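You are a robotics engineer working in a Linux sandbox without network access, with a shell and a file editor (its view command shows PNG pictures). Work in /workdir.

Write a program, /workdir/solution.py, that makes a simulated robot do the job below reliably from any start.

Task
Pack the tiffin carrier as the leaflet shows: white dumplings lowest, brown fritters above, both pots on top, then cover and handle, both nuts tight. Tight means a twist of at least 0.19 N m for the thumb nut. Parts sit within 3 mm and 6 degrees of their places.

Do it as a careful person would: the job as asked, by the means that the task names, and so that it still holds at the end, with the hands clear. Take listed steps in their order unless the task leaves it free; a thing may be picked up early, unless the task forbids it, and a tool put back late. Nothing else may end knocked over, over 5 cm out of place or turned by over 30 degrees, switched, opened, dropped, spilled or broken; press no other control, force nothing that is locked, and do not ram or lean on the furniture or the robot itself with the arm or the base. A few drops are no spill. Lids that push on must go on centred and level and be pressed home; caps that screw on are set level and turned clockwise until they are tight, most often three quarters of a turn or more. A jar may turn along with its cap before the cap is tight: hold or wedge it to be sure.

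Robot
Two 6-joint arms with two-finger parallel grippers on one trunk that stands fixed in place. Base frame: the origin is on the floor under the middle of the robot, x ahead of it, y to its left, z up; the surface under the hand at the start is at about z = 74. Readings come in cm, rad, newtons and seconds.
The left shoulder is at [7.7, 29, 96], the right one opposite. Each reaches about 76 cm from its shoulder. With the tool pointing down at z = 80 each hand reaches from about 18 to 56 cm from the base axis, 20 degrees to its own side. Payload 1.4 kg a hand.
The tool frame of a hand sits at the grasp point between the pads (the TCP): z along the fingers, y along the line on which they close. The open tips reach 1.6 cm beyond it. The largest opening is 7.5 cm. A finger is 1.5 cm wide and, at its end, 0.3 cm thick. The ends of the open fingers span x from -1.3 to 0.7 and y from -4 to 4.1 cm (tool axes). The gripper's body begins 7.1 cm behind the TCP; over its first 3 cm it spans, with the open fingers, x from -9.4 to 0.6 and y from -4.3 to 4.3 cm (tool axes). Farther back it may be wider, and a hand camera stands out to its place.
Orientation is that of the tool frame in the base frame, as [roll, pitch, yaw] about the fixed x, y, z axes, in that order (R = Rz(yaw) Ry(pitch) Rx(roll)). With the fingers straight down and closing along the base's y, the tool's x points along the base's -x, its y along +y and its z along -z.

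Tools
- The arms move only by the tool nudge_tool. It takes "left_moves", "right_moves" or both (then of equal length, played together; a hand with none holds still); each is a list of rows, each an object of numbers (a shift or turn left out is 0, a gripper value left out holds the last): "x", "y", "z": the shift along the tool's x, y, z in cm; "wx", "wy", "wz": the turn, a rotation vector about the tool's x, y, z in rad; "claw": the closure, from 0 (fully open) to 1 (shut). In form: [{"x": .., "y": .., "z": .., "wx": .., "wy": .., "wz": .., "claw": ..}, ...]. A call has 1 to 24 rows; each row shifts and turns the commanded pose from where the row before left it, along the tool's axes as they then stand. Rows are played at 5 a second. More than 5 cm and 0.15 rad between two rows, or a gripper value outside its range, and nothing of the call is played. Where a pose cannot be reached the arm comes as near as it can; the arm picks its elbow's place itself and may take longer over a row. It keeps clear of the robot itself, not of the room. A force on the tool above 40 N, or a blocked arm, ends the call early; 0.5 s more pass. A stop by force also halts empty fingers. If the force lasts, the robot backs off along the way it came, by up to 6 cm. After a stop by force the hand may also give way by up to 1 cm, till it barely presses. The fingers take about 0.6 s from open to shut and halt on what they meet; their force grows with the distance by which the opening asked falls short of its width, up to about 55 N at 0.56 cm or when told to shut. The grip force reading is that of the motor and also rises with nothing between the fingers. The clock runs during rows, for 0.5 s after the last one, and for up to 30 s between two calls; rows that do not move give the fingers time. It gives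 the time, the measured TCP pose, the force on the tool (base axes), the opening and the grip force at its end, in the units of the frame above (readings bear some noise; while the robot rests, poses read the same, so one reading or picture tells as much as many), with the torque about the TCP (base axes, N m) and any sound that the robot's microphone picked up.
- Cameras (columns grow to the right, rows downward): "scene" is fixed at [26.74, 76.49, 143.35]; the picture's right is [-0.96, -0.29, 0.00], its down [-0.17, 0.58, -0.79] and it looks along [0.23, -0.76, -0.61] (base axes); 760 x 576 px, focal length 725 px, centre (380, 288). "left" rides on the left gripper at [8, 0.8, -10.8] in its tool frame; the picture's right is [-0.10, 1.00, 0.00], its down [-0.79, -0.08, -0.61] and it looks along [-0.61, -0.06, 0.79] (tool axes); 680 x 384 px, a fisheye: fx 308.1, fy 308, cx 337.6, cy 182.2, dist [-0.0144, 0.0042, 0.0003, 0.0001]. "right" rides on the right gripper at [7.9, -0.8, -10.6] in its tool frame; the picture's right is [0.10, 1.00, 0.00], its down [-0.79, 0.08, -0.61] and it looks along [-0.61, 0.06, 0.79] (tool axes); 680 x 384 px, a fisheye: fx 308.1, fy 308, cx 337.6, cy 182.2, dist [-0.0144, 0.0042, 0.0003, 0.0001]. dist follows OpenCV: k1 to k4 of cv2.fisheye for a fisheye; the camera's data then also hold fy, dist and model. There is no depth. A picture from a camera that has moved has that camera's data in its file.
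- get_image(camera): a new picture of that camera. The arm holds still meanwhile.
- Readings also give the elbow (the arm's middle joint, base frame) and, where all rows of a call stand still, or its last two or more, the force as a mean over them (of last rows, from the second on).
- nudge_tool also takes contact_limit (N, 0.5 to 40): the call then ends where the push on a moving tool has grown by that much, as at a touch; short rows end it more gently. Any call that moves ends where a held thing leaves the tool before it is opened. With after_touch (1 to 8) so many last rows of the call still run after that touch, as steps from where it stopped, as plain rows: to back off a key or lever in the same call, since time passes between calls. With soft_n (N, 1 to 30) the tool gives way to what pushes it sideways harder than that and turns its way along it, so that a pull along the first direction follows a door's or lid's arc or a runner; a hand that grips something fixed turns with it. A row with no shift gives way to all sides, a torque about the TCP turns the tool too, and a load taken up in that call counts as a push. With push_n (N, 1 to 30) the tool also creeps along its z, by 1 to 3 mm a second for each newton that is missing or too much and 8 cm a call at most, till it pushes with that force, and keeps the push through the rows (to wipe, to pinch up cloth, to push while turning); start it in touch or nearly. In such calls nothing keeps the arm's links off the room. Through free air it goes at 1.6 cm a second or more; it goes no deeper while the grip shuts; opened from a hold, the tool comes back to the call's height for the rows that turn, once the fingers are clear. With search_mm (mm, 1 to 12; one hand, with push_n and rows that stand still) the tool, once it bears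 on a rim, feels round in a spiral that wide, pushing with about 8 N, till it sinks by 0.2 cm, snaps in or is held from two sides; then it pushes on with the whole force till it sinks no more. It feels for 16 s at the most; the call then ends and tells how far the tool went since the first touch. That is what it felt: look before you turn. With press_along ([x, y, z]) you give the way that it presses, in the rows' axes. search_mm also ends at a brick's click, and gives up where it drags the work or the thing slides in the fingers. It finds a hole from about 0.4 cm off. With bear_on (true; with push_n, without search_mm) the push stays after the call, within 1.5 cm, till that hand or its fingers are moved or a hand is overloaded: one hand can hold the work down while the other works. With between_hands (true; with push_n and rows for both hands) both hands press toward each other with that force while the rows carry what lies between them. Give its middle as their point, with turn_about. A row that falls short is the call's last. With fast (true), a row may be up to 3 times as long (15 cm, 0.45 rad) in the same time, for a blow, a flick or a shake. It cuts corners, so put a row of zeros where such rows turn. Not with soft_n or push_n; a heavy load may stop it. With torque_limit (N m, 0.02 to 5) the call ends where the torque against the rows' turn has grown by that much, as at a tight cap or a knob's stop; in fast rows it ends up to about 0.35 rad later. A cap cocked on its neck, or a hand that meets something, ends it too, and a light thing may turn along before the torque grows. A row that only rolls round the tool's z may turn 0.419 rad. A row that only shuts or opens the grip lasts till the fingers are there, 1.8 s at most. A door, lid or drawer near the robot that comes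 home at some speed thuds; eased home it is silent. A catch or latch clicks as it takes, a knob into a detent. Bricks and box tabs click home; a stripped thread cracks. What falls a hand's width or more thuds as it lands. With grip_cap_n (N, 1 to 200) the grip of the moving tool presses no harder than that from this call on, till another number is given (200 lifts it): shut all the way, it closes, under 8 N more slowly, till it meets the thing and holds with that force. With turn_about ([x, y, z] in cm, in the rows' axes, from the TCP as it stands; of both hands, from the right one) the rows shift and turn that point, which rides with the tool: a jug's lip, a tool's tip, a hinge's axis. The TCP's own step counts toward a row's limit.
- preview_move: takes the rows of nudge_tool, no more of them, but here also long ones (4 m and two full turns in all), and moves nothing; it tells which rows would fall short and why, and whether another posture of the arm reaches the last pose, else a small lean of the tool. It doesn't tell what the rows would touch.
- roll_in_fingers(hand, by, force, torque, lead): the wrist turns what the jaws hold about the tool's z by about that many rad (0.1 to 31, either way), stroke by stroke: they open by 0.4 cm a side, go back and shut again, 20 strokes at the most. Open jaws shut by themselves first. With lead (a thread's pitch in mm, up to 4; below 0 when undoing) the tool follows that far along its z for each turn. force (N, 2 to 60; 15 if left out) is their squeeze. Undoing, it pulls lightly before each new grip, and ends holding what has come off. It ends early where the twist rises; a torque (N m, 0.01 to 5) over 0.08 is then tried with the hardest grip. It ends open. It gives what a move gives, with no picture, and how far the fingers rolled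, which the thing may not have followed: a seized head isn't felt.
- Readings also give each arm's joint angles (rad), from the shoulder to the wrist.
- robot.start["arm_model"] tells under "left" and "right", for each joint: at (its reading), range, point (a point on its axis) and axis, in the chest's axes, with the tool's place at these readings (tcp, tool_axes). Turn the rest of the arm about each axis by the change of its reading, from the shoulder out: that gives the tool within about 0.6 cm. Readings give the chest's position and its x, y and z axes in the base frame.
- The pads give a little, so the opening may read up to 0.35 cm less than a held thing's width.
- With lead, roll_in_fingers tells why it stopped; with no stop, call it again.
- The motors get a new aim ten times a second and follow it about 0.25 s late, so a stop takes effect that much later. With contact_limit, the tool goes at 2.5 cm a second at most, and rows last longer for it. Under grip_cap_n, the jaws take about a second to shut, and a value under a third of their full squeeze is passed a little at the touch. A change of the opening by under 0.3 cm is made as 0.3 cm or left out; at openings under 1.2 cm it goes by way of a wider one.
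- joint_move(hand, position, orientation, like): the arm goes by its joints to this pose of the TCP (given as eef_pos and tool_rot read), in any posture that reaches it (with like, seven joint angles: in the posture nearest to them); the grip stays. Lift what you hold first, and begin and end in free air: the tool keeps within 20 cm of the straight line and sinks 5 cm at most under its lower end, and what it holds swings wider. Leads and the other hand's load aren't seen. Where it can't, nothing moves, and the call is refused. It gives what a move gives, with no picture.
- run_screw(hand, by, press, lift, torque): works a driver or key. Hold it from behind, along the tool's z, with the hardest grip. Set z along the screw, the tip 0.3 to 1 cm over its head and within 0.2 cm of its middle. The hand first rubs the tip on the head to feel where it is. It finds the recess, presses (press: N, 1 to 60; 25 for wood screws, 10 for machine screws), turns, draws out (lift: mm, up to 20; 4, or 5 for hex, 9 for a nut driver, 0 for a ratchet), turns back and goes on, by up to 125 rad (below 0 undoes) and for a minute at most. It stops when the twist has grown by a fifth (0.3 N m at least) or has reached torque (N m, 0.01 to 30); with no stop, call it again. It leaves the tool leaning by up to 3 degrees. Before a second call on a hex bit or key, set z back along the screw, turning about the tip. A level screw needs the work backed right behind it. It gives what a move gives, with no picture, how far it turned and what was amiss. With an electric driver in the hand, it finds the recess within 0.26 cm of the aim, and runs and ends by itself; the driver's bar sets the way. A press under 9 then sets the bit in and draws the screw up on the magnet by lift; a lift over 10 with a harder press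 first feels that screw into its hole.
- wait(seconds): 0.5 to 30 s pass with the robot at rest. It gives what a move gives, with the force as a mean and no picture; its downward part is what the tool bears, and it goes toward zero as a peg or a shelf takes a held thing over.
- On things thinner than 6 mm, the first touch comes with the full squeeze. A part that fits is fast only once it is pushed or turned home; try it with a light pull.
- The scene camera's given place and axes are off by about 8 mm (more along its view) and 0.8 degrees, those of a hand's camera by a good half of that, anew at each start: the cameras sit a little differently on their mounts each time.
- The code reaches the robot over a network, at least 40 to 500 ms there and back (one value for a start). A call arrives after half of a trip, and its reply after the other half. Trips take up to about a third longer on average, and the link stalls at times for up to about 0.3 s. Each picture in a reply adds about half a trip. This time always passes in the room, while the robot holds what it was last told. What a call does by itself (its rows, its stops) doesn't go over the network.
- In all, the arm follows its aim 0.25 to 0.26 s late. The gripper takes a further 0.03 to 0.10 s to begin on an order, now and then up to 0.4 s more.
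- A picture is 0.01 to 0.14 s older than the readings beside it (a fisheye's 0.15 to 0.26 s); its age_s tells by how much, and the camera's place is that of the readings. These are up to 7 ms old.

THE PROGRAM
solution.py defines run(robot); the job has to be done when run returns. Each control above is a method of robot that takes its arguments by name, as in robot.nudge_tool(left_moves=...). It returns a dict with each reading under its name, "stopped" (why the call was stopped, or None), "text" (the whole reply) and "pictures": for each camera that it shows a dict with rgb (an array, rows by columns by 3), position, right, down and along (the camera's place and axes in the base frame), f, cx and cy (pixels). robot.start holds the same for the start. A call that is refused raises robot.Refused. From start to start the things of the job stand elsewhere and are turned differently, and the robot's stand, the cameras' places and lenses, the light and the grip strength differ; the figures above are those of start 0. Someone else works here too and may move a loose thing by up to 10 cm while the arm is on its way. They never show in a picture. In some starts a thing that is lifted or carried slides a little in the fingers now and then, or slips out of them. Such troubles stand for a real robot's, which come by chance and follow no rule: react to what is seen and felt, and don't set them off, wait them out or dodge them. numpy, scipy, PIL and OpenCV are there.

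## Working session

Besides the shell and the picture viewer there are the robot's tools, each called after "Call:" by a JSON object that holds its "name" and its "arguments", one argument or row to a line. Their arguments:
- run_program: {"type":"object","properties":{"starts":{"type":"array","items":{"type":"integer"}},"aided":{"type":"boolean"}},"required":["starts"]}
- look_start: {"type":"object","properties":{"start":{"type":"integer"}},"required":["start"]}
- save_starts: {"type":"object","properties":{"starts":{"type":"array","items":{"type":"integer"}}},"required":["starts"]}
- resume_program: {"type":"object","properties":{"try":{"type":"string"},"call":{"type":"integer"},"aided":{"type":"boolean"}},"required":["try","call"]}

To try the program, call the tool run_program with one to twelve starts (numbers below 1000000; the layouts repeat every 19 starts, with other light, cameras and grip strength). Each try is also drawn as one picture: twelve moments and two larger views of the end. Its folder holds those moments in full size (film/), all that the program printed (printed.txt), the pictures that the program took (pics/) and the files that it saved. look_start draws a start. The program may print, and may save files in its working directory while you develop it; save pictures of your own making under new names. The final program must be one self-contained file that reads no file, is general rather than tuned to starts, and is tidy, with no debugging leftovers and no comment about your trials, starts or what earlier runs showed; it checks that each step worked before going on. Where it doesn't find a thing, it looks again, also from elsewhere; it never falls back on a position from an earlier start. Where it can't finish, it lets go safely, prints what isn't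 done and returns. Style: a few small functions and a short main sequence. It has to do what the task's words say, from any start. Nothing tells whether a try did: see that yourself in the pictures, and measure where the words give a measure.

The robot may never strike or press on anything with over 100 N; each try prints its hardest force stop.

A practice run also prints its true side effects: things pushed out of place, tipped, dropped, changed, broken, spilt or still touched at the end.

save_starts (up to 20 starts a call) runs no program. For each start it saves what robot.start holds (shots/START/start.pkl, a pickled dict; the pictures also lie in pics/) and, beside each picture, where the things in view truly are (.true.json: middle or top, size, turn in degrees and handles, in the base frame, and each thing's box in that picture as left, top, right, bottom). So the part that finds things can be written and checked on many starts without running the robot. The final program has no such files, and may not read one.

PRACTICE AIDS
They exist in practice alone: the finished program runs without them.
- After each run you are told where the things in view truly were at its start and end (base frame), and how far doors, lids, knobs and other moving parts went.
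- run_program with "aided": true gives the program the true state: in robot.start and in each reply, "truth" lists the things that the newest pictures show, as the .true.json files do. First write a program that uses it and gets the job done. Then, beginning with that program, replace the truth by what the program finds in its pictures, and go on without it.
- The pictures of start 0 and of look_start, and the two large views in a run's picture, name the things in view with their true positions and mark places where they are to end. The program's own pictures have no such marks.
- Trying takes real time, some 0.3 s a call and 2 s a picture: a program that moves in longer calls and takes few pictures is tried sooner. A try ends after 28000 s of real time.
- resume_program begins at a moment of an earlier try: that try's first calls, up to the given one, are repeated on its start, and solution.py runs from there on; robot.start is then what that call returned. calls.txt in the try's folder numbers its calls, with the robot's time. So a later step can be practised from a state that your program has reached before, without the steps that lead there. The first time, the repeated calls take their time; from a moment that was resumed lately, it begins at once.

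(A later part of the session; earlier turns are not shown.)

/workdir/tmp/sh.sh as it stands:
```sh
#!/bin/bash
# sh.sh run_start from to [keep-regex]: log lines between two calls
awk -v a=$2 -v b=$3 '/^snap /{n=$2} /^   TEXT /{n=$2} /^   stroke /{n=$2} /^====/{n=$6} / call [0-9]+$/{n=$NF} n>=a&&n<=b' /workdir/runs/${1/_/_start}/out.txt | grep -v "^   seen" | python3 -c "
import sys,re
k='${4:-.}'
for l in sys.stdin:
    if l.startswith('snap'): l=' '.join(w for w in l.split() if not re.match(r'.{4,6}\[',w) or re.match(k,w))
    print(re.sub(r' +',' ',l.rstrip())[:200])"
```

```bash
cd /workdir; cat src/e_plan.py; bash tmp/sh.sh 050_37 1140 1800 'nut' | grep -v "stack by\|snap.*face" | head -70
```

```text
# ---------------------------------------------------------------- the things and how to hold them

TABLE, TRAY, BOARD = 74.0, 74.8, 75.2   # heights of their tops
CELL = 0.25
GRID = np.float32(np.dstack(np.meshgrid(np.arange(16, 86, CELL), np.arange(-72, 52, CELL), indexing="ij")))
TIPS, LUG = 16.95, 15.85                # heights over the carrier's foot: the rods' tips, the handle's lugs
TURNS = np.array([pose(R=yawed(a)) for a in range(0, 360, 5)])
LEANS = range(12, 53, 4)
CORNER = np.array([0.6, 0, 1.6])        # the lowest corner of a leaning finger, in the tool frame


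def round_grip(low, lean):
    """A grip across an upright cylinder, with the fingers down to a height."""
    return pose([max(lean - 30, 0) / 100, 0, low], aim(0, lean)) @ pose(-CORNER)


def round_grips(low, leans=LEANS):
    return TURNS[:, None] @ np.array([round_grip(low, lean) for lean in leans])


def nut_grips():
    """Grips across the nut's disc, from all round it."""
    return TURNS[:, None] @ np.array([pose(1.03 * UP, aim(0, lean)) @ pose([-0.2, 0, -1]) for lean in range(-176, 181, 4)])


def wall_grips():
    return TURNS[:, None] @ np.array([pose([6.88, 0, 2.5 + max(lean - 44, 0) / 22], aim(side, lean)) @ pose(-CORNER)
                                      for side in (-90, 90) for lean in range(24, 69, 4)])


def bar_grips():
    """Grips across the handle's bar, near that end of it which the camera is over."""
    def grip(heading, lean, side):
        z = aim(heading, lean)[:, 2]
        y = side * unit(np.cross(z, [1, 0, 0]))
        return pose(BAR + [1.5 * side, 0, 0], np.c_[np.cross(y, z), y, z]) @ pose([0.6, 0, -0.3])
    return np.array([[grip(a, lean, side) for side in (-1, 1) for lean in LEANS] for a in range(0, 360, 5)])


class Kind:
    """What all things of one sort have in common."""

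    def __init__(self, name, count, outline, size, leans=(), mass=0, grips=None, width=0, force=200, under=None, spot=None):
        self.name, self.count, self.outline = name, count, outline
        self.radius, self.height = size
        self.leans = leans          # how far it may be found tilted
        self.mass, self.grips, self.width, self.force = mass, grips, width, force
        self.under, self.lugged = under, under is not None      # the height of its lugs' underside
        self.soft = outline is ball_outline
        self.spot = spot            # seen from above: height, and bounds of log(red/green) and log(green/blue)
        eyes = [[0, 1, 99.0]] + [60 * toward(a) + [0, 0, 5] for a in (0, 90, 180, 270)]
        cloud = np.concatenate([outline(np.array(eye))[:, :3] for eye in eyes])
        self.cloud = cloud[np.unique((cloud / 0.35).round(), axis=0, return_index=True)[1]]


CARRIER = Kind("carrier", 1, carrier_outline, (7, 0.6), under=0)
FOUR = Kind("four-well tier", 2, tier_outline, (7, 4.55), (10,), 0.2, wall_grips(), 0.2, under=3.33)
TWO = Kind("two-well tier", 1, tier_outline, (7, 4.55), (10,), 0.2, wall_grips(), 0.2, under=3.33)
COVER = Kind("cover", 1, cover_outline, (7, 0.6), (10,), 0.1, round_grips(1.35, range(12, 65, 4)), 2.1, under=0)
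HANDLE = Kind("handle", 1, handle_outline, (3, 5.5), (), 0.08, bar_grips(), 1.45, under=0)
DUMPLING = Kind("dumpling", 4, ball_outline, (1.75, 3.3), (), 0.02, round_grips(0.85), 3.2,
                spot=(1.3, (-0.02, 0.03), (0.08, 0.14)))
FRITTER = Kind("fritter", 4, ball_outline, (1.75, 3.3), (), 0.02, round_grips(0.85), 3.2,
               spot=(1.3, (0.36, 0.38), (0.6, 0.75)))
POT = Kind("pot", 2, pot_outline, (2.4, 3.6), (28, 90), 0.05, round_grips(2.4, range(0, 85, 4)), 4.85, 30,
           spot=(3.2, (0.5, -0.15), (1.5, 0.2)))
NUT = Kind("nut", 2, nut_outline, (1.3, 1.6), (45, 90, 180), 0.02, nut_grips(), 2.55,
           spot=(0.7, (0.04, 0.42), (0.36, 1.8)))


WELLS = {FOUR: np.array([(x, y, 0.35) for x in (-2.47, 2.47) for y in (-2.47, 2.47)]),
         TWO: np.array([(-3.35, 0, 0.35), (3.35, 0, 0.35)])}
RINGS = {FOUR: 2.15, TWO: 2.75}     # the radius of their wells


class Thing:
    """A thing of the job. It lies loose, or it rides on a holder: an arm, the carrier or a tier."""

    def __init__(self, kind, T):
        self.kind = kind
        self.put(T)

    def put(self, T, holder=None):
        self.holder, self.local = holder, inv(holder.T) @ T if holder else T

    @property
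    def T(self):
        return self.holder.T @ self.local if self.holder else self.local

    @property
    def middle(self):
        return apply(self.T, self.kind.height / 2 * UP)

    @property
    def cloud(self):
        return apply(self.T, self.kind.cloud)


class Scene:
    """The two arms and the things of the job."""

    def __init__(self, robot):
        self.arms = self.left, self.right = Arm(robot, "left"), Arm(robot, "right")
        self.things, self.carrier, self.leaflet = [], None, np.zeros((0, 3))
        self.doubts = []    # things that were seen too poorly to be counted
        self.floor = np.full(GRID.shape[:2], BOARD)
        self.aside = 0      # how far aside of their usual places the hands look about
        self.troubles = Trouble, robot.Refused

    def other(self, arm):
        return self.left if arm is self.right else self.right

    def on(self, holder, *kinds):
        return [t for t in self.things if t.holder is holder and (t.kind in kinds or not kinds)]

    def held(self, arm):
        return next(iter(self.on(arm)), None)

    def stack(self):
        """The carrier and the parts on its rods, from below."""
        return [self.carrier] + sorted(self.on(self.carrier, FOUR, TWO, COVER, HANDLE), key=lambda t: t.T[2, 3])

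    def missing(self, kind):
        return kind.count - sum(t.kind is kind for t in self.things)

    def is_new(self, thing):
        """Whether a thing is one of those still missing, and not a known one seen anew."""
        return self.missing(thing.kind) and all(norm(t.middle - thing.middle) > 1.4 * min(t.kind.radius, thing.kind.radius)
                                                for t in self.things if t.kind.lugged == thing.kind.lugged)

    def obstacles(self, but=None):
        return np.concatenate([self.leaflet] + [t.cloud for t in self.things if t is not but])

    def ground(self, points):
        cells = np.clip((points[..., :2] - GRID[0, 0]) / CELL + 0.5, 0, np.array(self.floor.shape) - 1).astype(int)
        return self.floor[cells[..., 0], cells[..., 1]]


# ---------------------------------------------------------------- choosing grips

HAND = np.array([(x, y, z) for x in np.linspace(-9.4, 0.6, 5) for y in (-4.5, 0, 4.5) for z in range(-22, -6, 3)]
                + [(x * (2.8 - z), y, z) for x in (0, -0.65) for y in (-2, 2) for z in (-4, -1.5, 1.5)]
                + [(8.5 + x, y, -11.5 + z) for x in (-1.3, 1.3) for y in (-1.8, 1.8) for z in (-1.3, 1.3)])


def strain(arm, T):
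    """The cost of tool poses: it grows toward the arm's limits and is infinite beyond them."""
    chain, camera = arm.chain, T @ [8, 0, -11, 1]
    stand = np.maximum(23 - camera[..., 0], 0) / 3 * (camera[..., 2] < 95)
    balked = sum(3.0 * (norm(T[..., :3, 3] - place) < 7) for place in arm.balks)
    T = inv(chain.level) @ T
    z = T[..., :3, 2]
    wrist = (T @ [-4.4, 0, -16.5, 1])[..., :3] - chain.base - chain.errors[6:9]
    out = unit(wrist * [1, 1, 0])
    side = np.cross(UP, out)
    ahead = unit(np.cross(z, side))
    down = np.cross(side, ahead)
    fourth = wrist - 7.37 * down - 2.0 * out - 4.1 * UP
    span = norm(fourth)
    forearm = np.arctan2(fourth[..., 2], (fourth * out).sum(-1)) - np.arccos(np.clip((span - 62 / span) / 50.4, 0, 1))
    pitch = np.degrees(forearm - np.arctan2(down[..., 2], (down * out).sum(-1))) - 13.7
    roll = np.degrees(np.arccos(np.clip(-(T[..., :3, 0] * ahead).sum(-1), -1, 1)))
    yaw = np.degrees(np.arcsin(np.clip((z * side).sum(-1), -1, 1)))
    loads = np.array([np.maximum(span - 42, 0) / 8.7, np.maximum(30 - span, 0) / 12,
                      pitch / 82, yaw / 68, roll / 110, stand]) ** 4
    return np.where(loads.max(0) < 1, loads.sum(0) + balked, np.inf)


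def hand_room(arm, T, points, opening=None):
    """The least distance of points from the hand at T; without an opening the fingers don't count."""
    local = np.float32((points - T[..., None, :3, 3]) @ T[..., :3, :3])
    x, y, z = local[..., 0], abs(local[..., 1]), local[..., 2]
    lens = apply(arm.chain.camera @ step(arm.chain.errors[9:]), [0, 0, -1])
    room = np.minimum(reduce(np.maximum, [x - 0.6, -9.4 - x, y - 4.5, z + 7.1, -22 - z]), norm(local - lens) - 1.9)
    if opening is not None:
        thick = np.interp(z, [-7.1, -3.4, -0.9, 1.6], [2.4, 1.75, 0.7, 0.3])
        room = np.minimum(room, reduce(np.maximum, [z - 1.6, -7.1 - z, x - 0.6, 0.84 * (0.646 * z - 1.81 - x),
                                                    opening / 2 - y, y - opening / 2 - thick]))
    return room.min(-1, initial=9)


def clearance(scene, T, opening):
    """How far the hand at T stays above the table, the boards and the tray."""
    fingers = [(x, opening / 2 + y, z) for y in (-0.6, 0.4) for z in (1.6, 0.3, -1.2) for x in (0.6, 0.646 * z - 1.81)]
    camera = ring(1.75, 1.9, (8.6, -11.5), 12)[:, [0, 2, 1]]
    half = np.r_[fingers, camera, [(-9.4, 4.5, -7.1), (0.6, 4.5, -7.1)]]
    points = np.r_[half, half * [1, -1, 1]] @ np.swapaxes(T[..., :3, :3], -1, -2) + T[..., None, :3, 3]
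    return (points[..., 2] - scene.ground(points)).min(-1)


def reach_costs(scene, arm, hands, opening, rises=(0, 4)):
    """The cost of poses for a hand that comes and leaves from above; it may stay a little high of them."""
    cost = sum(strain(arm, pose(UP * rise) @ hands) for rise in rises) / len(rises)
    within = np.isfinite(cost)
    lack = np.maximum(0.2 - clearance(scene, hands[within], opening), 0)
    cost[within] += np.where(lack < 0.55, 2 * lack, np.inf)
    return cost


def hand_costs(scene, arm, part, T, grips, opening, rises=(0, 4)):
    """The cost of grips on a part at T, with the other things round it."""
    hands, obstacles = T @ grips, scene.obstacles(part)
    cost = reach_costs(scene, arm, hands, opening, rises) + 1 + grips[..., 2, 2]
    near, own = obstacles[norm(obstacles - T[:3, 3]) < 27], apply(T, part.kind.cloud)
    within = np.argwhere(np.isfinite(cost))
    for k in range(0, len(within), 40):
        k = tuple(within[k:k + 40].T)
        room = np.min([hand_room(arm, pose(UP * rise) @ hands[k], near, opening) for rise in rises]
                      + [hand_room(arm, hands[k], own)], 0)
        cost[k] += np.where(room > 0.05, 0.25 / np.maximum(room, 0.05), np.inf)
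    if part.kind in WELLS:
        cost[abs(grips[..., 1, 3]) < 2.8] = np.inf      # not at the lugs
    return cost


def gape(part):
    """How far the fingers open to take a thing."""
    kind = part.kind
    return kind.width + (2.4 if kind.lugged else 1.0 if isinstance(part.holder, Thing) else 1.8)


def alike(kind, cost):
    """For each grip, the least cost among the grips that are the same on this thing."""
    if not kind.lugged:
        return np.broadcast_to(cost.min(0), cost.shape)
    twin = np.roll(cost, 36, 0)
    return np.minimum(cost, np.roll(twin, len(LEANS), 1) if kind is HANDLE else twin)


def best(cost):
    return np.unravel_index(cost.argmin(), cost.shape)


def hover(hand):
    """Where a hand stands to look at a thing before it takes it."""
    return moved(hand @ pose([0, 0, -2]), 4 * UP)


def elbow_room(scene, *hands):
    """The least distance between one arm's limbs and the other's hand, with the hands at these poses."""
    angles = [arm.chain.motors(T) for arm, T in zip(scene.arms, hands)]
    if any(q is None for q in angles):
        return -np.inf
    limbs = [arm.chain.limbs(q) for arm, q in zip(scene.arms, angles)]
    return min(cKDTree(points).query(apply(T, HAND))[0].min() for points, T in zip(limbs, hands[::-1]))


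def meeting(scene, kind, give, take):
    """The cost, both hands' grips, and the place in the air for passing a tier from the left to the right."""
    grips = kind.grips.reshape(-1, 4, 4)
    give, take = give.ravel(), take.ravel()
    lefts, rights = (np.argsort(cost)[:min(120, np.isfinite(cost).sum())] for cost in (give, take))
    if not len(lefts) or not len(rights):
        return [np.inf]
    away = {(x, y, 83): norm(scene.carrier.T[:2, 3] - (x, y)) for x in (30, 34, 38, 42) for y in (-16, -8, 0, 8, 16)}
    places = np.array([pose(spot) @ turn for spot in away if away[spot] > 22 for turn in TURNS[::2]])
    hands = [places @ grips[k, None] for k in (lefts, rights)]
    left, right = (np.float32(strain(arm, T) + np.where((T @ [0, 0, -20, 1])[..., 1] * side > 8, 0, np.inf))
                   for arm, T, side in zip(scene.arms, hands, (1, -1)))
    room = np.array([hand_room(scene.left, grips[lefts], np.r_[apply(H, HAND), apply(hover(H), HAND)], 2) for H in grips[rights]])
    pairs = np.where(room > 4, 2 / np.maximum(room - 3, 1), np.inf).T + give[lefts, None] + take[rights]
    options, way = [], [np.inf]
    for k in range(len(places)):
        cost = pairs + left[:, k, None] + right[:, k]
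        options.append((cost.min(), grips[lefts[best(cost)[0]]], grips[rights[best(cost)[1]]], places[k]))
    for cost, one, two, place in sorted(options, key=lambda option: option[0])[:120]:
        if cost < way[0]:
            cost += 0.4 * max(9 - elbow_room(scene, place @ one, hover(place @ two)), 0)
            way = min(way, [cost, one, two, place], key=lambda option: option[0])
    return way


def free_spots(scene, part):
    """Flat and free places on the boards and the tray that both arms reach well, or one of them."""
    lugged, floor, square = part.kind.lugged, scene.floor, np.ones((29, 29))
    flat = ((cv2.erode(floor, square) == cv2.dilate(floor, square)) & (floor > (TRAY if lugged else TABLE)))[::4, ::4]
    spots = np.dstack([GRID, floor])[::4, ::4][flat]
    spots = spots[cKDTree(scene.obstacles(part)[:, :2]).query(spots[:, :2])[0] > (8.2 if lugged else 6.5)]
    chosen = []
    for arms, count in (scene.arms, 6), ([scene.left], 9), ([scene.right], 12):
        for spot in sorted(spots, key=lambda p: max(abs(norm((p - arm.chain.base)[:2]) - 42) for arm in arms)):
            if len(chosen) < count and all(norm(spot - other) > 5 for other in chosen):
                chosen.append(spot)
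    return chosen
snap 1213 2011.4 gaze r [27.2 2.2 87.3] 7.5
snap 1222 2029.9 gaze l [26.4 19.1 87.5] 7.5
 examine nut [28.38 10.78 74.78] 56 -171 0.82
 bring nut [28.38 10.78 74.78] right 5.3 [34 53] [2.2 4.7] [2.8 0.8] meet inf
 shift right 3.7 (np.int64(35), np.int64(50)) [ 46. -43. 75.2] 0 0
 TEXT 1228 right hand out of reach, approached as far as the arm can: row 14 (row 14: the arm would meet the robot's body; short by 0.6 cm and 0.017 rad)
 from place_nut/bring/shift/pick/travel/go/play/send call 1229
Trouble with the first nut: the right arm fell short.
snap 1295 2154.5 gaze l [26.3 19. 87.3] 7.5
snap 1300 2161.8 gaze l [26.9 10.3 83. ] 7.5
 examine nut [28.3 10.88 74.73] 54 -169 0.81
 bring nut [28.3 10.88 74.73] right 5.4 [44 52] [2.2 4.7] [3. 0.8] meet inf
 shift left 3.7 (np.int64(46), np.int64(48)) [40. 11. 75.2] 0 0
 TEXT 1301 left hand out of reach, approached as far as the arm can: row 14 (row 14: the arm would meet the robot's body; short by 0.3 cm and 0.122 rad)
 from place_nut/bring/shift/pick/travel/go/play/send call 1302
Trouble with the first nut: the left arm fell short.
snap 1371 2283.9 gaze l [26.3 19.1 87.4] 7.5
snap 1376 2289.3 gaze l [26.3 19.1 87.4] 7.5
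 examine nut [28.26 10.85 74.8 ] 54 -169 0.83
 bring nut [28.26 10.85 74.8 ] right 5.3 [35 53] [3.7 8.4] [2.8 0.8] meet inf
 shift right 3.8 (np.int64(36), np.int64(49)) [35. -4. 74.8] 0 0
 TEXT 1382 right hand out of reach, approached as far as the arm can: row 7 (row 7: the arm would meet the robot's body; short by 0.6 cm and 0.052 rad)
 REFUSED 1383 joint_move it found no way there; nothing moved
 from place_nut/bring/shift/pick/travel/go/play/send call 1383
Trouble with the first nut: the right arm fell short.
snap 1456 2426.3 gaze l [26.4 19.1 87.6] 7.5
snap 1461 2431.7 gaze l [26.4 19.1 87.5] 7.5
 examine nut [28.26 10.7 74.68] 54 -170 0.86
 bring nut [28.26 10.7 74.68] right 7.0 [35 53] [3.7 8.4] [3. 0.8] meet inf
 shift right 4.0 (np.int64(36), np.int64(49)) [35. -4. 74.8] 0 0
 TEXT 1467 right hand out of reach, approached as far as the arm can: row 7 (row 7: the arm would meet the robot's body; short by 0.8 cm and 0.07 rad)
 REFUSED 1468 joint_move it found no way there; nothing moved
 from place_nut/bring/shift/pick/travel/go/play/send call 1468
Trouble with the first nut: the right arm fell short.
snap 1537 2561.9 gaze l [26.4 19.1 87.4] 7.5
snap 1542 2567.5 gaze l [26.4 19.1 87.4] 7.5
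 examine nut [28.27 10.79 74.75] 54 -170 0.85
 bring nut [28.27 10.79 74.75] right 8.3 [34 53] [3.7 4.7] [2.9 0.8] meet inf
 shift right 3.8 (np.int64(35), np.int64(48)) [35. -4. 74.8] 0 0
 TEXT 1548 right hand out of reach, approached as far as the arm can: row 6 (row 6: the arm would meet the robot's body; short by 0.9 cm and 0.07 rad)
 REFUSED 1549 joint_move it found no way there; nothing moved
 from place_nut/bring/shift/pick/travel/go/play/send call 1549
Trouble with the first nut: the right arm fell short.
snap 1611 2683.1 gaze l [26.3 18.9 87.4] 7.5
snap 1616 2688.7 gaze l [26.3 18.9 87.4] 7.5
 examine nut [28.28 10.78 74.7 ] 54 -170 0.87
 bring nut [28.28 10.78 74.7 ] right 8.5 [35 53] [3.7 4.7] [3. 0.8] meet inf
 shift right 3.9 (np.int64(36), np.int64(49)) [35. -4. 74.8] 0 0
 TEXT 1622 right hand out of reach, approached as far as the arm can: row 7 (row 7: the arm would meet the robot's body; short by 0.8 cm and 0.07 rad)
 REFUSED 1623 joint_move it found no way there; nothing moved
 from place_nut/bring/shift/pick/travel/go/play/send call 1623
Trouble with the first nut: the right arm fell short.
Not done: the first nut, the second nut, tightening the nuts.
```

```bash
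cd /workdir; sed -n 95,254p src/a_geometry.py; grep -h "meet the robot" runs/04[5-9]*/out.txt runs/05*/out.txt | cut -c1-220 | head -40
```

```text
    JOINTS = [0, 1, 3, 4, 5, 6]
    FLEX = np.radians([0.04, 0.04, 0.04, 0.4, 0.4, 0.4])    # per N m
    PLAY = np.radians(0.1)
    STIFFNESS = np.array([80, 80, 80, 10, 10, 10.0])        # of the motors, N m per rad
    STRETCHED = np.radians(30)                              # the least bend of the elbow
    TIP = np.array([0.03, 0.05, -0.2])                      # the pads' middle in the tool frame

    def __init__(self, start, side):
        model = start["arm_model"][side]
        chest = pose(start["chest position"], squared_up(np.array(start["chest axes"]).T))
        self.at = np.array(model["at"])[self.JOINTS]
        self.limits = np.array(model["range"])[self.JOINTS]
        self.points = apply(chest, np.array(model["point"])[self.JOINTS])
        self.axes = unit(np.array(model["axis"])[self.JOINTS] @ chest[:3, :3].T)
        self.home = chest @ pose(model["tcp"], squared_up(np.array(model["tool_axes"]).T))
        self.base = self.points[0]
        self.camera = inv(read_pose(start, side)) @ camera_pose(start["pictures"][side])
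        self.errors = np.zeros(15)      # joint offsets, shift of the base, camera mount
        self.level = np.eye(4)          # sets the arm's own frame upright on the table
        self.white = np.full(3, 200.0)  # the colour of paper in its camera
        self.mass, self.centre = 0.0, np.zeros(3)   # of the load: kg, and its place in the tool frame

    def links(self, q):
        """The tool's pose, and a point on each joint's axis and its direction."""
        R, t, points, axes = np.eye(3), np.zeros(3), [], []
        for p, a, angle in zip(self.points, self.axes, q - self.at):
            points.append(R @ p + t)
            axes.append(R @ a)
            R = R @ rot(a * angle)
            t = points[-1] - R @ p
        return pose(t, R) @ self.home, np.array(points), np.array(axes)

    def fk(self, q):
        return self.links(q)[0]

    def limbs(self, q):
        """Points along the forearm and the wrist."""
        T, points, _ = self.links(q)
        return np.linspace(points[2:], np.r_[points[3:], [apply(T, [-4.4, 0, -12])]], 5).reshape(-1, 3)

    def ik(self, T, q=None):
        """The motor angles at which the tool reads T, or None."""
        if q is None:
            swing = np.radians(bearing(T[:3, 3] - self.base)) * self.axes[0][2]
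            q = np.array([swing, 0.7, 1.2, 0.5, 1.57, 0.0])
        weight = np.array([1, 1, 1, 20, 20, 20.0])
        for _ in range(30):
            now, points, axes = self.links(q)
            miss = weight * np.r_[T[:3, 3] - now[:3, 3], rotvec(T[:3, :3] @ now[:3, :3].T)]
            if np.abs(miss).max() < 0.003:
                return q
            J = np.c_[np.cross(axes, now[:3, 3] - points), axes].T * weight[:, None]
            change = np.linalg.solve(J.T @ J + 0.05 * np.eye(6), J.T @ miss)
            q = np.clip(q + change / max(1, np.abs(change).max() / 0.5), *self.limits.T)
        return None

    @staticmethod
    def torque(links, mass, place, last=5):
        """The torque of a weight on each joint."""
        return -0.0981 * mass * (np.cross(place - links[1], UP) * links[2]).sum(1) * (np.arange(6) <= last)

    def sag(self, q):
        """How far the arm's weight and its load bend each joint beyond its motor."""
        T, points, _ = links = self.links(q)
        weights = [(1.2, points[1:3].mean(0), 1), (1.0, points[2:4].mean(0), 2), (0.5, points[4], 3),
                   (0.9, apply(T, [-4, 0, -12])), (self.mass, apply(T, self.centre))]
        torque = sum(self.torque(links, *weight) for weight in weights)
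        return self.FLEX * torque + self.PLAY * np.tanh(torque / 0.02)

    def droop(self, q, mass=None):
        """How far the load, or another mass in its place, turns each motor from its command."""
        links = self.links(q)
        return self.torque(links, self.mass if mass is None else mass, apply(links[0], self.centre)) / self.STIFFNESS

    def flange(self, bent):
        return self.level @ moved(self.fk(bent + self.errors[:6]), self.errors[6:9])

    def hand(self, bent):
        """The true pose of the grasp point at these link angles."""
        return self.flange(bent) @ pose(Chain.TIP)

    def eye(self, bent):
        """The true pose of the hand's camera, and how it follows the joints and the errors."""
        T, points, axes = self.links(bent + self.errors[:6])
        T = T @ self.camera @ step(self.errors[9:])
        R = T[:3, :3]
        joints = np.c_[np.cross(axes, T[:3, 3] - points) @ R, axes @ R].T
        return self.level @ moved(T, self.errors[6:9]), np.c_[joints, np.r_[R.T, np.zeros((3, 3))], np.eye(6)]

    def motors(self, T, near=None):
        """The motor angles that bring the true grasp point to T, or None."""
        q = self.ik(moved(inv(self.level) @ T @ pose(-Chain.TIP), -self.errors[6:9]),
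                    None if near is None else near + self.errors[:6])
        if q is None:
            return None
        q = q - self.errors[:6]
        q = q - self.sag(q)
        return q if q[2] > self.STRETCHED and np.all((q > self.limits[:, 0]) & (q < self.limits[:, 1])) else None


def read_pose(reply, side):
    return pose(reply[side + "_eef_pos"], Rotation.from_euler("xyz", reply[side + "_tool_rot"]).as_matrix())


def camera_pose(picture):
    return pose(picture["position"], squared_up(np.array([picture[k] for k in ("right", "down", "along")]).T))


class View:
    """A picture of a hand's fisheye camera, and where it was taken from."""

    def __init__(self, picture, chain, bent, opening):
        self.rgb, self.chain, self.bent, self.opening = picture["rgb"], chain, bent, opening
        self.f, self.centre, self.k = picture["f"], np.array([picture["cx"], picture["cy"]]), picture["dist"]
        self.slack = np.zeros(6)
        self.update()
        self.mask = self.clear()
        lab = cv2.cvtColor(cv2.GaussianBlur(self.rgb.astype(np.float32) / 255, (0, 0), 0.6), cv2.COLOR_RGB2Lab)
        self.tones = np.dstack([lab[..., 0], 1.5 * cv2.GaussianBlur(lab[..., 1:], (0, 0), 0.6)])

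    def update(self):
        self.T, self.jacobian = self.chain.eye(self.bent + self.slack)
        self.hand = self.chain.hand(self.bent + self.slack)

    def bend(self, angle):
        k, s = self.k, angle * angle
        return angle * (1 + s * (k[0] + s * (k[1] + s * (k[2] + s * k[3]))))

    def lens(self, p):
        r = np.hypot(p[..., 0], p[..., 1]) + 1e-9
        return self.centre + p[..., :2] * (self.f * self.bend(np.arctan2(r, p[..., 2])) / r)[..., None]

    def pixel(self, p):
        return self.lens(apply(inv(self.T), p))

    def ray(self, pixel):
        d = (np.asarray(pixel, float) - self.centre) / self.f
        r = norm(d) + 1e-9
        angle = r
        for _ in range(4):
            angle = angle + r - self.bend(angle)
        d = np.concatenate([d * (np.sin(angle) / r)[..., None], np.cos(angle)[..., None]], -1)
        return d @ self.T[:3, :3].T

    def on_level(self, pixel, z):
        d = self.ray(pixel)
        return self.T[:3, 3] + d * ((z - self.T[2, 3]) / d[..., 2])[..., None]

    def clear(self):
        """Mask of the pixels that show the room, not the hand."""
        mask = np.zeros(self.rgb.shape[:2], np.uint8)
        cv2.circle(mask, tuple(self.centre.round().astype(int)), int(1.07 * self.f), 1, -1)
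        y = self.opening / 2
        solids = [[(0.7, s * (y - 0.1), 1.7), (0.7, s * (y + 0.4), 1.7), (-0.6, s * (y - 0.1), 1.7),
                   (0.7, s * (y + 2.3), -3.6), (0.7, s * (y + 2.3), -8), (-8, s * (y - 0.1), -8)] for s in (1, -1)]
        solids.append([(x, y, z) for x in (0.7, -2) for y in (-4.6, 0, 4.6) for z in (-4.8, -12)])
        for solid in solids:
            corners = self.pixel(apply(self.hand, solid))
            cv2.fillConvexPoly(mask, cv2.convexHull(corners.round().astype(np.int32)), 0)
        return mask
   TEXT 1052 right hand out of reach, approached as far as the arm can: row 14 (row 14: the arm would meet the robot's body; short by 0.2 cm and 0.105 rad)
   TEXT 1138 left hand out of reach, approached as far as the arm can: row 1 (row 1: the arm would meet the robot's body; short by 0.7 cm and 0.0 rad)
   TEXT 1228 right hand out of reach, approached as far as the arm can: row 14 (row 14: the arm would meet the robot's body; short by 0.6 cm and 0.017 rad)
   TEXT 1301 left hand out of reach, approached as far as the arm can: row 14 (row 14: the arm would meet the robot's body; short by 0.3 cm and 0.122 rad)
   TEXT 1382 right hand out of reach, approached as far as the arm can: row 7 (row 7: the arm would meet the robot's body; short by 0.6 cm and 0.052 rad)
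   TEXT 1467 right hand out of reach, approached as far as the arm can: row 7 (row 7: the arm would meet the robot's body; short by 0.8 cm and 0.07 rad)
   TEXT 1548 right hand out of reach, approached as far as the arm can: row 6 (row 6: the arm would meet the robot's body; short by 0.9 cm and 0.07 rad)
   TEXT 1622 right hand out of reach, approached as far as the arm can: row 7 (row 7: the arm would meet the robot's body; short by 0.8 cm and 0.07 rad)
```

```bash
cd /workdir; cat src/z_exp.py; cat tmp/dev.py; head -c 600 runs/050_start37/trace.txt; grep -n "^105[0-3] \|^113[789] " runs/050_start37/trace.txt | cut -c1-400
```

```text
import pickle, sys, os, time, traceback
np.set_printoptions(precision=2,suppress=True,linewidth=200)
RESUME=None; PROBE=None; LAST=99
class Spy:
    def __init__(s,robot,n=0): s.r=robot; s.start=robot.start; s.Refused=robot.Refused; s.n=n; s.cmd={}; s.prev=robot.start; s.tr=open('trace.txt','w'); s.last=[]; s.t=0
    def __getattr__(s,k):
        def f(**kw):
            try: r=getattr(s.r,k)(**kw)
            except s.Refused as e: s.n+=1; print('   REFUSED',s.n,k,str(e)[:200]); raise
            s.n+=1; s.last=r.get('truth') or []; s.t=r.get('t',s.t)
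            if k=='nudge_tool':
                for side in ('left','right'):
                    if side+'_moves' in kw:
                        C=s.cmd.get(side); C=read_pose(s.prev if 'left_eef_pos' in s.prev else r,side) if C is None else C
                        for w in kw[side+'_moves']: C=C@step(np.array([w.get(a,0.) for a in('x','y','z','wx','wy','wz')]))
                        if r.get('stopped'): C=read_pose(r,side)
                        s.cmd[side]=C; P=read_pose(r,side)
                        print(s.n,r['t'],'/'.join(sys._getframe(i).f_code.co_name for i in (2,3,4)),side[0],len(kw[side+'_moves']),P[:3,3],'lag',P[:3,3]-C[:3,3],np.degrees(rotvec(P[:3,:3]@C[:3,:3].T)).round(1),'F',r[side+'_wrist_force'],'M',r[side+'_ft_torque'],'w',r[side+'_gripper_width'],r[side+'_finger_force'],file=s.tr,flush=True)
            if k=='joint_move':
                side=kw['hand']; C=pose(kw['position'],Rotation.from_euler('xyz',kw['orientation']).as_matrix()); s.cmd[side]=C; P=read_pose(r,side)
                print(s.n,r['t'],'anchor',side[0],P[:3,3],'lag',P[:3,3]-C[:3,3],np.degrees(rotvec(P[:3,:3]@C[:3,:3].T)).round(1),file=s.tr,flush=True)
            if 'left_eef_pos' in r: s.prev=r
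            for l in r.get('text','').split('\n'):
                if l and not l.startswith(('t:','left_','right_','chest','right joints','left joints')) and k!='get_image': print('   TEXT',s.n,l[:260])
            return r
        return f
_look=Arm.look
def look(A):
    v=_look(A); tag=sys._getframe(1).f_code.co_name; R=A.robot
    with open('views.pkl','ab') as f: pickle.dump(dict(n=R.n,side=A.side,bent=v.bent,opening=v.opening,chain=dict(A.chain.__dict__),tag=tag,truth=R.last,things=[(t.kind.name,t.T) for t in SC[0].things]),f)
    if tag!='tour': print('snap',R.n,R.t,tag,A.side[0],A.T[:3,3].round(1),A.width,*[f"{t['name'][:4]}{t['name'][-2:]}{t['centre']}y{t['yaw']:.0f}t{t['tilt']}".replace(' ','') for t in R.last if norm(np.array(t['centre'])-A.T[:3,3])<11 and not (tag in('study_rods','turn_nut') and t['name'][:4] in('rice','unni','chut'))])
    return v
Arm.look=look; SC=[]
KINDS={k.name:k for k in (CARRIER,FOUR,TWO,COVER,HANDLE,DUMPLING,FRITTER,POT,NUT)}
def dump(scene):
    T=scene.things; code=lambda h: None if h is None else h.side if isinstance(h,Arm) else T.index(h)
    return dict(things=[(t.kind.name,t.local,code(t.holder)) for t in T],extra=[{k:v for k,v in t.__dict__.items() if k in('gap','start')} for t in T],floor=scene.floor,leaflet=scene.leaflet,
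                arms=[dict(side=A.side,aimed=A.aimed,swing=A.swing,q=A.q,width=A.width,chain=dict(A.chain.__dict__)) for A in scene.arms])
def load(D,robot):
    sc=_Scene.__new__(_Scene); arms=[]
    for d in D['arms']:
        A=Arm.__new__(Arm); A.__dict__.update(d); A.chain=Chain.__new__(Chain); A.chain.__dict__.update(d['chain']); A.robot=robot; A.balks=[]; A.alarms=0; arms.append(A)
    sc.arms=sc.left,sc.right=tuple(arms); sc.doubts=[]; sc.floor,sc.leaflet,sc.aside,sc.troubles=D['floor'],D['leaflet'],0,(Trouble,robot.Refused)
    sc.things=[Thing(KINDS[n],T) for n,T,h in D['things']]
    for t,(n,T,h) in zip(sc.things,D['things']): t.holder=None if h is None else getattr(sc,h) if isinstance(h,str) else sc.things[h]
    for t,e in zip(sc.things,D.get('extra',[{'gap':.6,'start':None}]*99)): t.__dict__.update(e)
    sc.carrier=[t for t in sc.things if t.kind is CARRIER][0]; return sc
def checkpoint(scene,k):
    R=scene.left.robot; R.wait(seconds=.5); k+=DONE[0]
    pickle.dump(dump(scene)|dict(n=R.n,k=k),open(f'ck{k}.pkl','wb')); print(f'==== step {k} done, call {R.n} t {R.t} cpu {time.process_time():.0f} wall {time.time()-T0:.0f}')
    if k==1: print('things',[(t.kind.name[:5],t.T[:3,3].round(1).tolist(),round(tilt(t.T))) for t in scene.things])
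_Scene=Scene; _run=run; DONE=[0]; _persist=persist
def persist(scene,name,action,*d):
    def act(*a):
        try: action(*a)
        except Trouble as e: print('   from','/'.join(f.name for f in traceback.extract_tb(e.__traceback__)[1:]),'call',scene.left.robot.n); raise
    return _persist(scene,name,act,*d)
def run(robot):
    global Scene,T0
    so=sys.stdout; sys.stdout=open('out.txt','w',buffering=1); T0=time.time()
    try:
        if RESUME:
            D=pickle.load(open('/workdir/runs/'+RESUME,'rb')); spy=Spy(robot,D['n']); sc=load(D,spy); DONE[0]=D['k']
            for A in sc.arms: A.take(robot.start); spy.cmd[A.side]=A.chain.fk(A.aimed)
        else: spy=Spy(robot); sc=_Scene(spy)
        STEPS[:]=STEPS[DONE[0]:LAST]+([('probe',PROBE)] if PROBE else [])
        SC.append(sc); Scene=lambda r:sc; _run(spy)
    except Exception: traceback.print_exc(file=sys.stdout)
    sys.stdout.close(); sys.stdout=so
    L=open('out.txt').read().split('\n'); print(sum(l.startswith('Trouble') for l in L),'troubles;',L[-2][:150])
import sys,pickle,json,glob,os,time
for _f in sorted(glob.glob('/workdir/src/[a-y]_*.py')): exec(compile(open(_f).read(),_f,'exec'))
from scipy.optimize import least_squares
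np.set_printoptions(precision=2,suppress=True,linewidth=160)
def truth(s):
    T={}
    for c in ['scene','left','right']:
        for t in json.load(open(f'/workdir/shots/{s%19}/pics/000_{c}.true.json'))['things']:
            T[(t['name'],tuple(t['centre']))]=t
    return list(T.values())
def start(s): return pickle.load(open(f'/workdir/shots/{s}/start.pkl','rb'))
def circ(r,n=48,z=0):
    a=np.linspace(0,2*np.pi,n,endpoint=False); return np.c_[r*np.cos(a),r*np.sin(a),np.full(n,z)]
def dots(m,uv,col=(0,255,255),s=1,o=(0,0),r=0):
    for u in np.atleast_2d(uv):
        if np.isfinite(u).all() and abs(u).max()<5000: cv2.circle(m,(int(round((u[0]-o[0]+.5)*s-.5)),int(round((u[1]-o[1]+.5)*s-.5))),r,col,-1)
def sheet(t,cols,name='tmp/sheet.png'):
    h=max(a.shape[0] for a in t); w=max(a.shape[1] for a in t)
    t=[cv2.copyMakeBorder(a if a.ndim==3 else cv2.cvtColor(a,cv2.COLOR_GRAY2BGR),0,h-a.shape[0],0,w-a.shape[1],0) for a in t]
    while len(t)%cols: t.append(t[0]*0)
    cv2.imwrite('/workdir/'+name,np.vstack([np.hstack(t[i:i+cols]) for i in range(0,len(t),cols)]))
def label(m,s): cv2.putText(m,str(s),(4,16),0,.55,(0,255,255),1); return m
def oldviews(run,s,chains=None):
    log=pickle.load(open(run+'/log.pkl','rb')); st=start(s)
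    chains=chains or {k:Chain(st,k) for k in('left','right')}; V=[]; last={}
    for l in log:
        if l['cam']=='scene': continue
        c=chains[l['side']]; q=c.ik(l['T'],l['q']); q=l['q'] if q is None else q
        b=q+c.sag(q); b[0]-=np.clip(q[0]-last.get(l['side'],c.at[0]),-c.PLAY,c.PLAY); last[l['side']]=q[0]
        v=View(l['pic'],c,b,l['width']); v.log=l; V.append(v)
    return chains,V
def retone(v):
    lab = cv2.cvtColor(cv2.GaussianBlur(v.rgb.astype(np.float32) / 255, (0, 0), 0.6), cv2.COLOR_RGB2Lab)
    v.tones = np.dstack([lab[..., 0], 1.5 * cv2.GaussianBlur(lab[..., 1:], (0, 0), 0.6)])
    if not hasattr(v.chain,'level'): v.chain.level=np.eye(4)
    v.chain.mass,v.chain.centre=0,np.zeros(3)
    v.mask=v.clear(); return v
def ortho(v,T,w,h,res,grid=1.0,g=0.8):
    a,b=np.meshgrid(np.arange(-w/2,w/2,res),np.arange(h/2,-h/2,-res))
    px=v.pixel(apply(T,np.stack([a,b,0*a],-1))).astype(np.float32)
    m=cv2.remap((255*(v.rgb[...,::-1]/255.)**g).astype(np.uint8),px,None,cv2.INTER_CUBIC)
    if grid:
      for x in np.arange(-int(w/2),w/2,grid):
        for y in np.arange(-int(h/2),h/2,grid): cv2.circle(m,(int(round((x+w/2)/res)),int(round((h/2-y)/res))),1 if (x%5 or y%5) else 2,(0,0,255),-1)
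    return m
def views(run):
    out=[]; chains={}
    for d in pickle.load(open(run+'/views.pkl','rb')):
        v=View.__new__(View); v.__dict__.update(d)
        if v.side not in chains: c=chains[v.side]=Chain.__new__(Chain); c.__dict__.update(d['chain'])
        v.chain=chains[v.side]; out.append(retone(v))
    return out
def bgr(v,g=0.8): return np.ascontiguousarray((255*(v.rgb[...,::-1]/255.)**g).astype(np.uint8))
SURV=[0,2,3,5,6,8,11,12,13,14,16,18]
def survey_views(s,run='042'):
    st,raw=pickle.load(open(f'/workdir/runs/{run}_start{s}/survey.pkl','rb'))
    ch={k:Chain(st,k) for k in('left','right')}; V=[]
    for r in raw: v=View(r['pic'],ch[r['side']],r['bent'],r['opening']); v.side=r['side']; v.truth=r['truth']; V.append(v)
    return ch,V
def calibrated(s):
    ch,V=survey_views(s); E,S,P=pickle.load(open(f'/workdir/tmp/cal/{s}.pkl','rb'))
    for k in ch: ch[k].errors=E[k]; ch[k].level=E.get('level',np.eye(4))
    for v,x in zip(V,S): v.slack=x; v.update()
    return ch,V,P
def all_truth(s,V):
    T={(t['name'],tuple(t['centre'])):t for t in truth(s)}
    for v in V:
        for t in v.truth:
            if not any(k[0]==t['name'] and norm(np.array(k[1])-t['centre'])<.5 for k in T): T[(t['name'],tuple(t['centre']))]=t
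    return list(T.values())
KINDS={k.name:k for k in (CARRIER,FOUR,TWO,COVER,HANDLE,DUMPLING,FRITTER,POT,NUT)}
_REC={}
def records(run):
    if run not in _REC:
        R=_REC[run]={}; f=open(f'/workdir/runs/{run}/views.pkl','rb')
        while True:
            try: d=pickle.load(f); R[d['n']]=d
            except EOFError: break
    return _REC[run]
def view(run,n):
    d=records(run)[n]; c=Chain.__new__(Chain); c.__dict__.update(d['chain']); P=sorted([f[:-4] for f in glob.glob(f'/workdir/runs/{run}/pics/*.png') if '/000_' not in f],key=lambda f:int(f.split('/')[-1].split('_')[0])); N=sorted(records(run)); p=P[N.index(n)-len(N)]; assert p.endswith(d['side'])
    pic=json.load(open(p+'.json')); pic['rgb']=np.ascontiguousarray(cv2.imread(p+'.png')[...,::-1])
    v=View(pic,c,d['bent'],d['opening']); v.n,v.tag,v.side,v.truth=n,d['tag'],d['side'],d['truth']; v.things=[Thing(KINDS[k],T) for k,T in d['things']]; return v
def overlay(v,things=None,s=1,near=16):
    m=cv2.resize(bgr(v),None,fx=s,fy=s,interpolation=cv2.INTER_CUBIC)
    for t in (v.things if things is None else things):
        if things is not None or norm(t.T[:2,3]-v.hand[:2,3])<near:
            o=t.kind.outline(apply(inv(t.T),v.T[:3,3])); dots(m,v.pixel(apply(t.T,o[:,:3])),s=s,r=int(s>1))
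    return label(np.ascontiguousarray(m[::-1,::-1]),f'{v.n} {v.tag} {v.side}')
def ck(run,k): return pickle.load(open(f'/workdir/runs/{run}/ck{k}.pkl','rb'))
def rebuild(run,n=None,k=1):
    """a scene as it was at a snap (things loose unless set by the caller)"""
    D=ck(run,k); sc=Scene.__new__(Scene); arms=[]
    for d in D['arms']:
        A=Arm.__new__(Arm); A.__dict__.update(d); A.chain=Chain.__new__(Chain); A.chain.__dict__.update(d['chain']); A.balks=[]; arms.append(A)
    sc.arms=sc.left,sc.right=tuple(arms); sc.doubts=[]; sc.floor,sc.leaflet,sc.aside=D['floor'],D['leaflet'],0
    sc.things=[Thing(KINDS[m],T) for m,T,h in D['things']]
    for t,(m,T,h) in zip(sc.things,D['things']): t.holder=None if h is None else getattr(sc,h) if isinstance(h,str) else sc.things[h]
    if n:
        R=records(run); sc.things=[Thing(KINDS[m],T) for m,T in R[n]['things']]
        for A in arms:
            r=[R[i] for i in sorted(R) if i<=n and R[i]['side']==A.side][-1]; A.chain.__dict__.update(r['chain']); b=r['bent']; A.swing=b[0]; A.q=b-A.chain.sag(b); A.q=b-A.chain.sag(A.q); A.width=r['opening']
    sc.carrier=[t for t in sc.things if t.kind is CARRIER][0]; return sc
1 3.3 send/play/go l 13 [ 24.32  43.55 100.13] lag [ 0.04 -0.12  0.08] [-0.   0.2 -0. ] F [5.0, 0.9, 4.3] M [-0.02, 0.1, 0.08] w 7.5 0.1
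2 4.4 anchor l [ 24.31  43.55 100.12] lag [ 0.03 -0.12  0.07] [-0.   0.2 -0. ]
3 5.4 send/open/tour r 1 [ 30.57 -13.98  95.92] lag [0. 0. 0.] [0. 0. 0.] F [0.0, 0.6, -0.4] M [0.0, 0.01, 0.0] w 7.5 0.0
4 8.1 send/play/go r 9 [ 27.28 -12.95  99.89] lag [ 0.1  -0.02 -0.16] [ 0.2  0.  -0.6] F [4.8, 4.7, 3.7] M [-0.13, -0.03, -0.11] w 7.5 0.0
5 9.2 anchor r [ 27.17 -12.89  99.92] lag [-0.01  0.03 -0.13] [ 0.1 -0.  -0.3]
8 14.7 send/play/go r 13 [ 27.25 -37.08  99.686:1051 1728.5 send/play/go r 4 [26.04 11.51 87.44] lag [ 0.02 -0.17 -0.57] [-0.6  0.3 -0. ] F [-4.5, -7.1, -2.8] M [0.09, -0.08, -0.06] w 7.5 0.0
687:1052 1732.2 send/play/go r 22 [26.76 11.25 83.86] lag [ 1.5  -0.95  0.67] [ 13.3  16.3 -35.9] F [0.6, 1.0, 0.2] M [0.0, 0.04, -0.02] w 7.5 0.2
730:1137 1883.6 send/play/go l 14 [27.61 11.04 85.93] lag [0.05 0.   0.1 ] [-0.2  0.2  0.3] F [0.7, 0.7, 2.8] M [0.11, 0.12, -0.06] w 7.5 0.1
731:1138 1884.7 send/play/go l 4 [27.61 11.05 85.85] lag [0.07 0.05 4.04] [-0.2  0.2  0.3] F [0.9, 1.0, 1.1] M [0.01, 0.07, 0.02] w 7.5 0.0
732:1139 1885.8 anchor l [27.63 11.07 85.86] lag [0.02 0.02 0.01] [-0.1 -0.   0.1]
```

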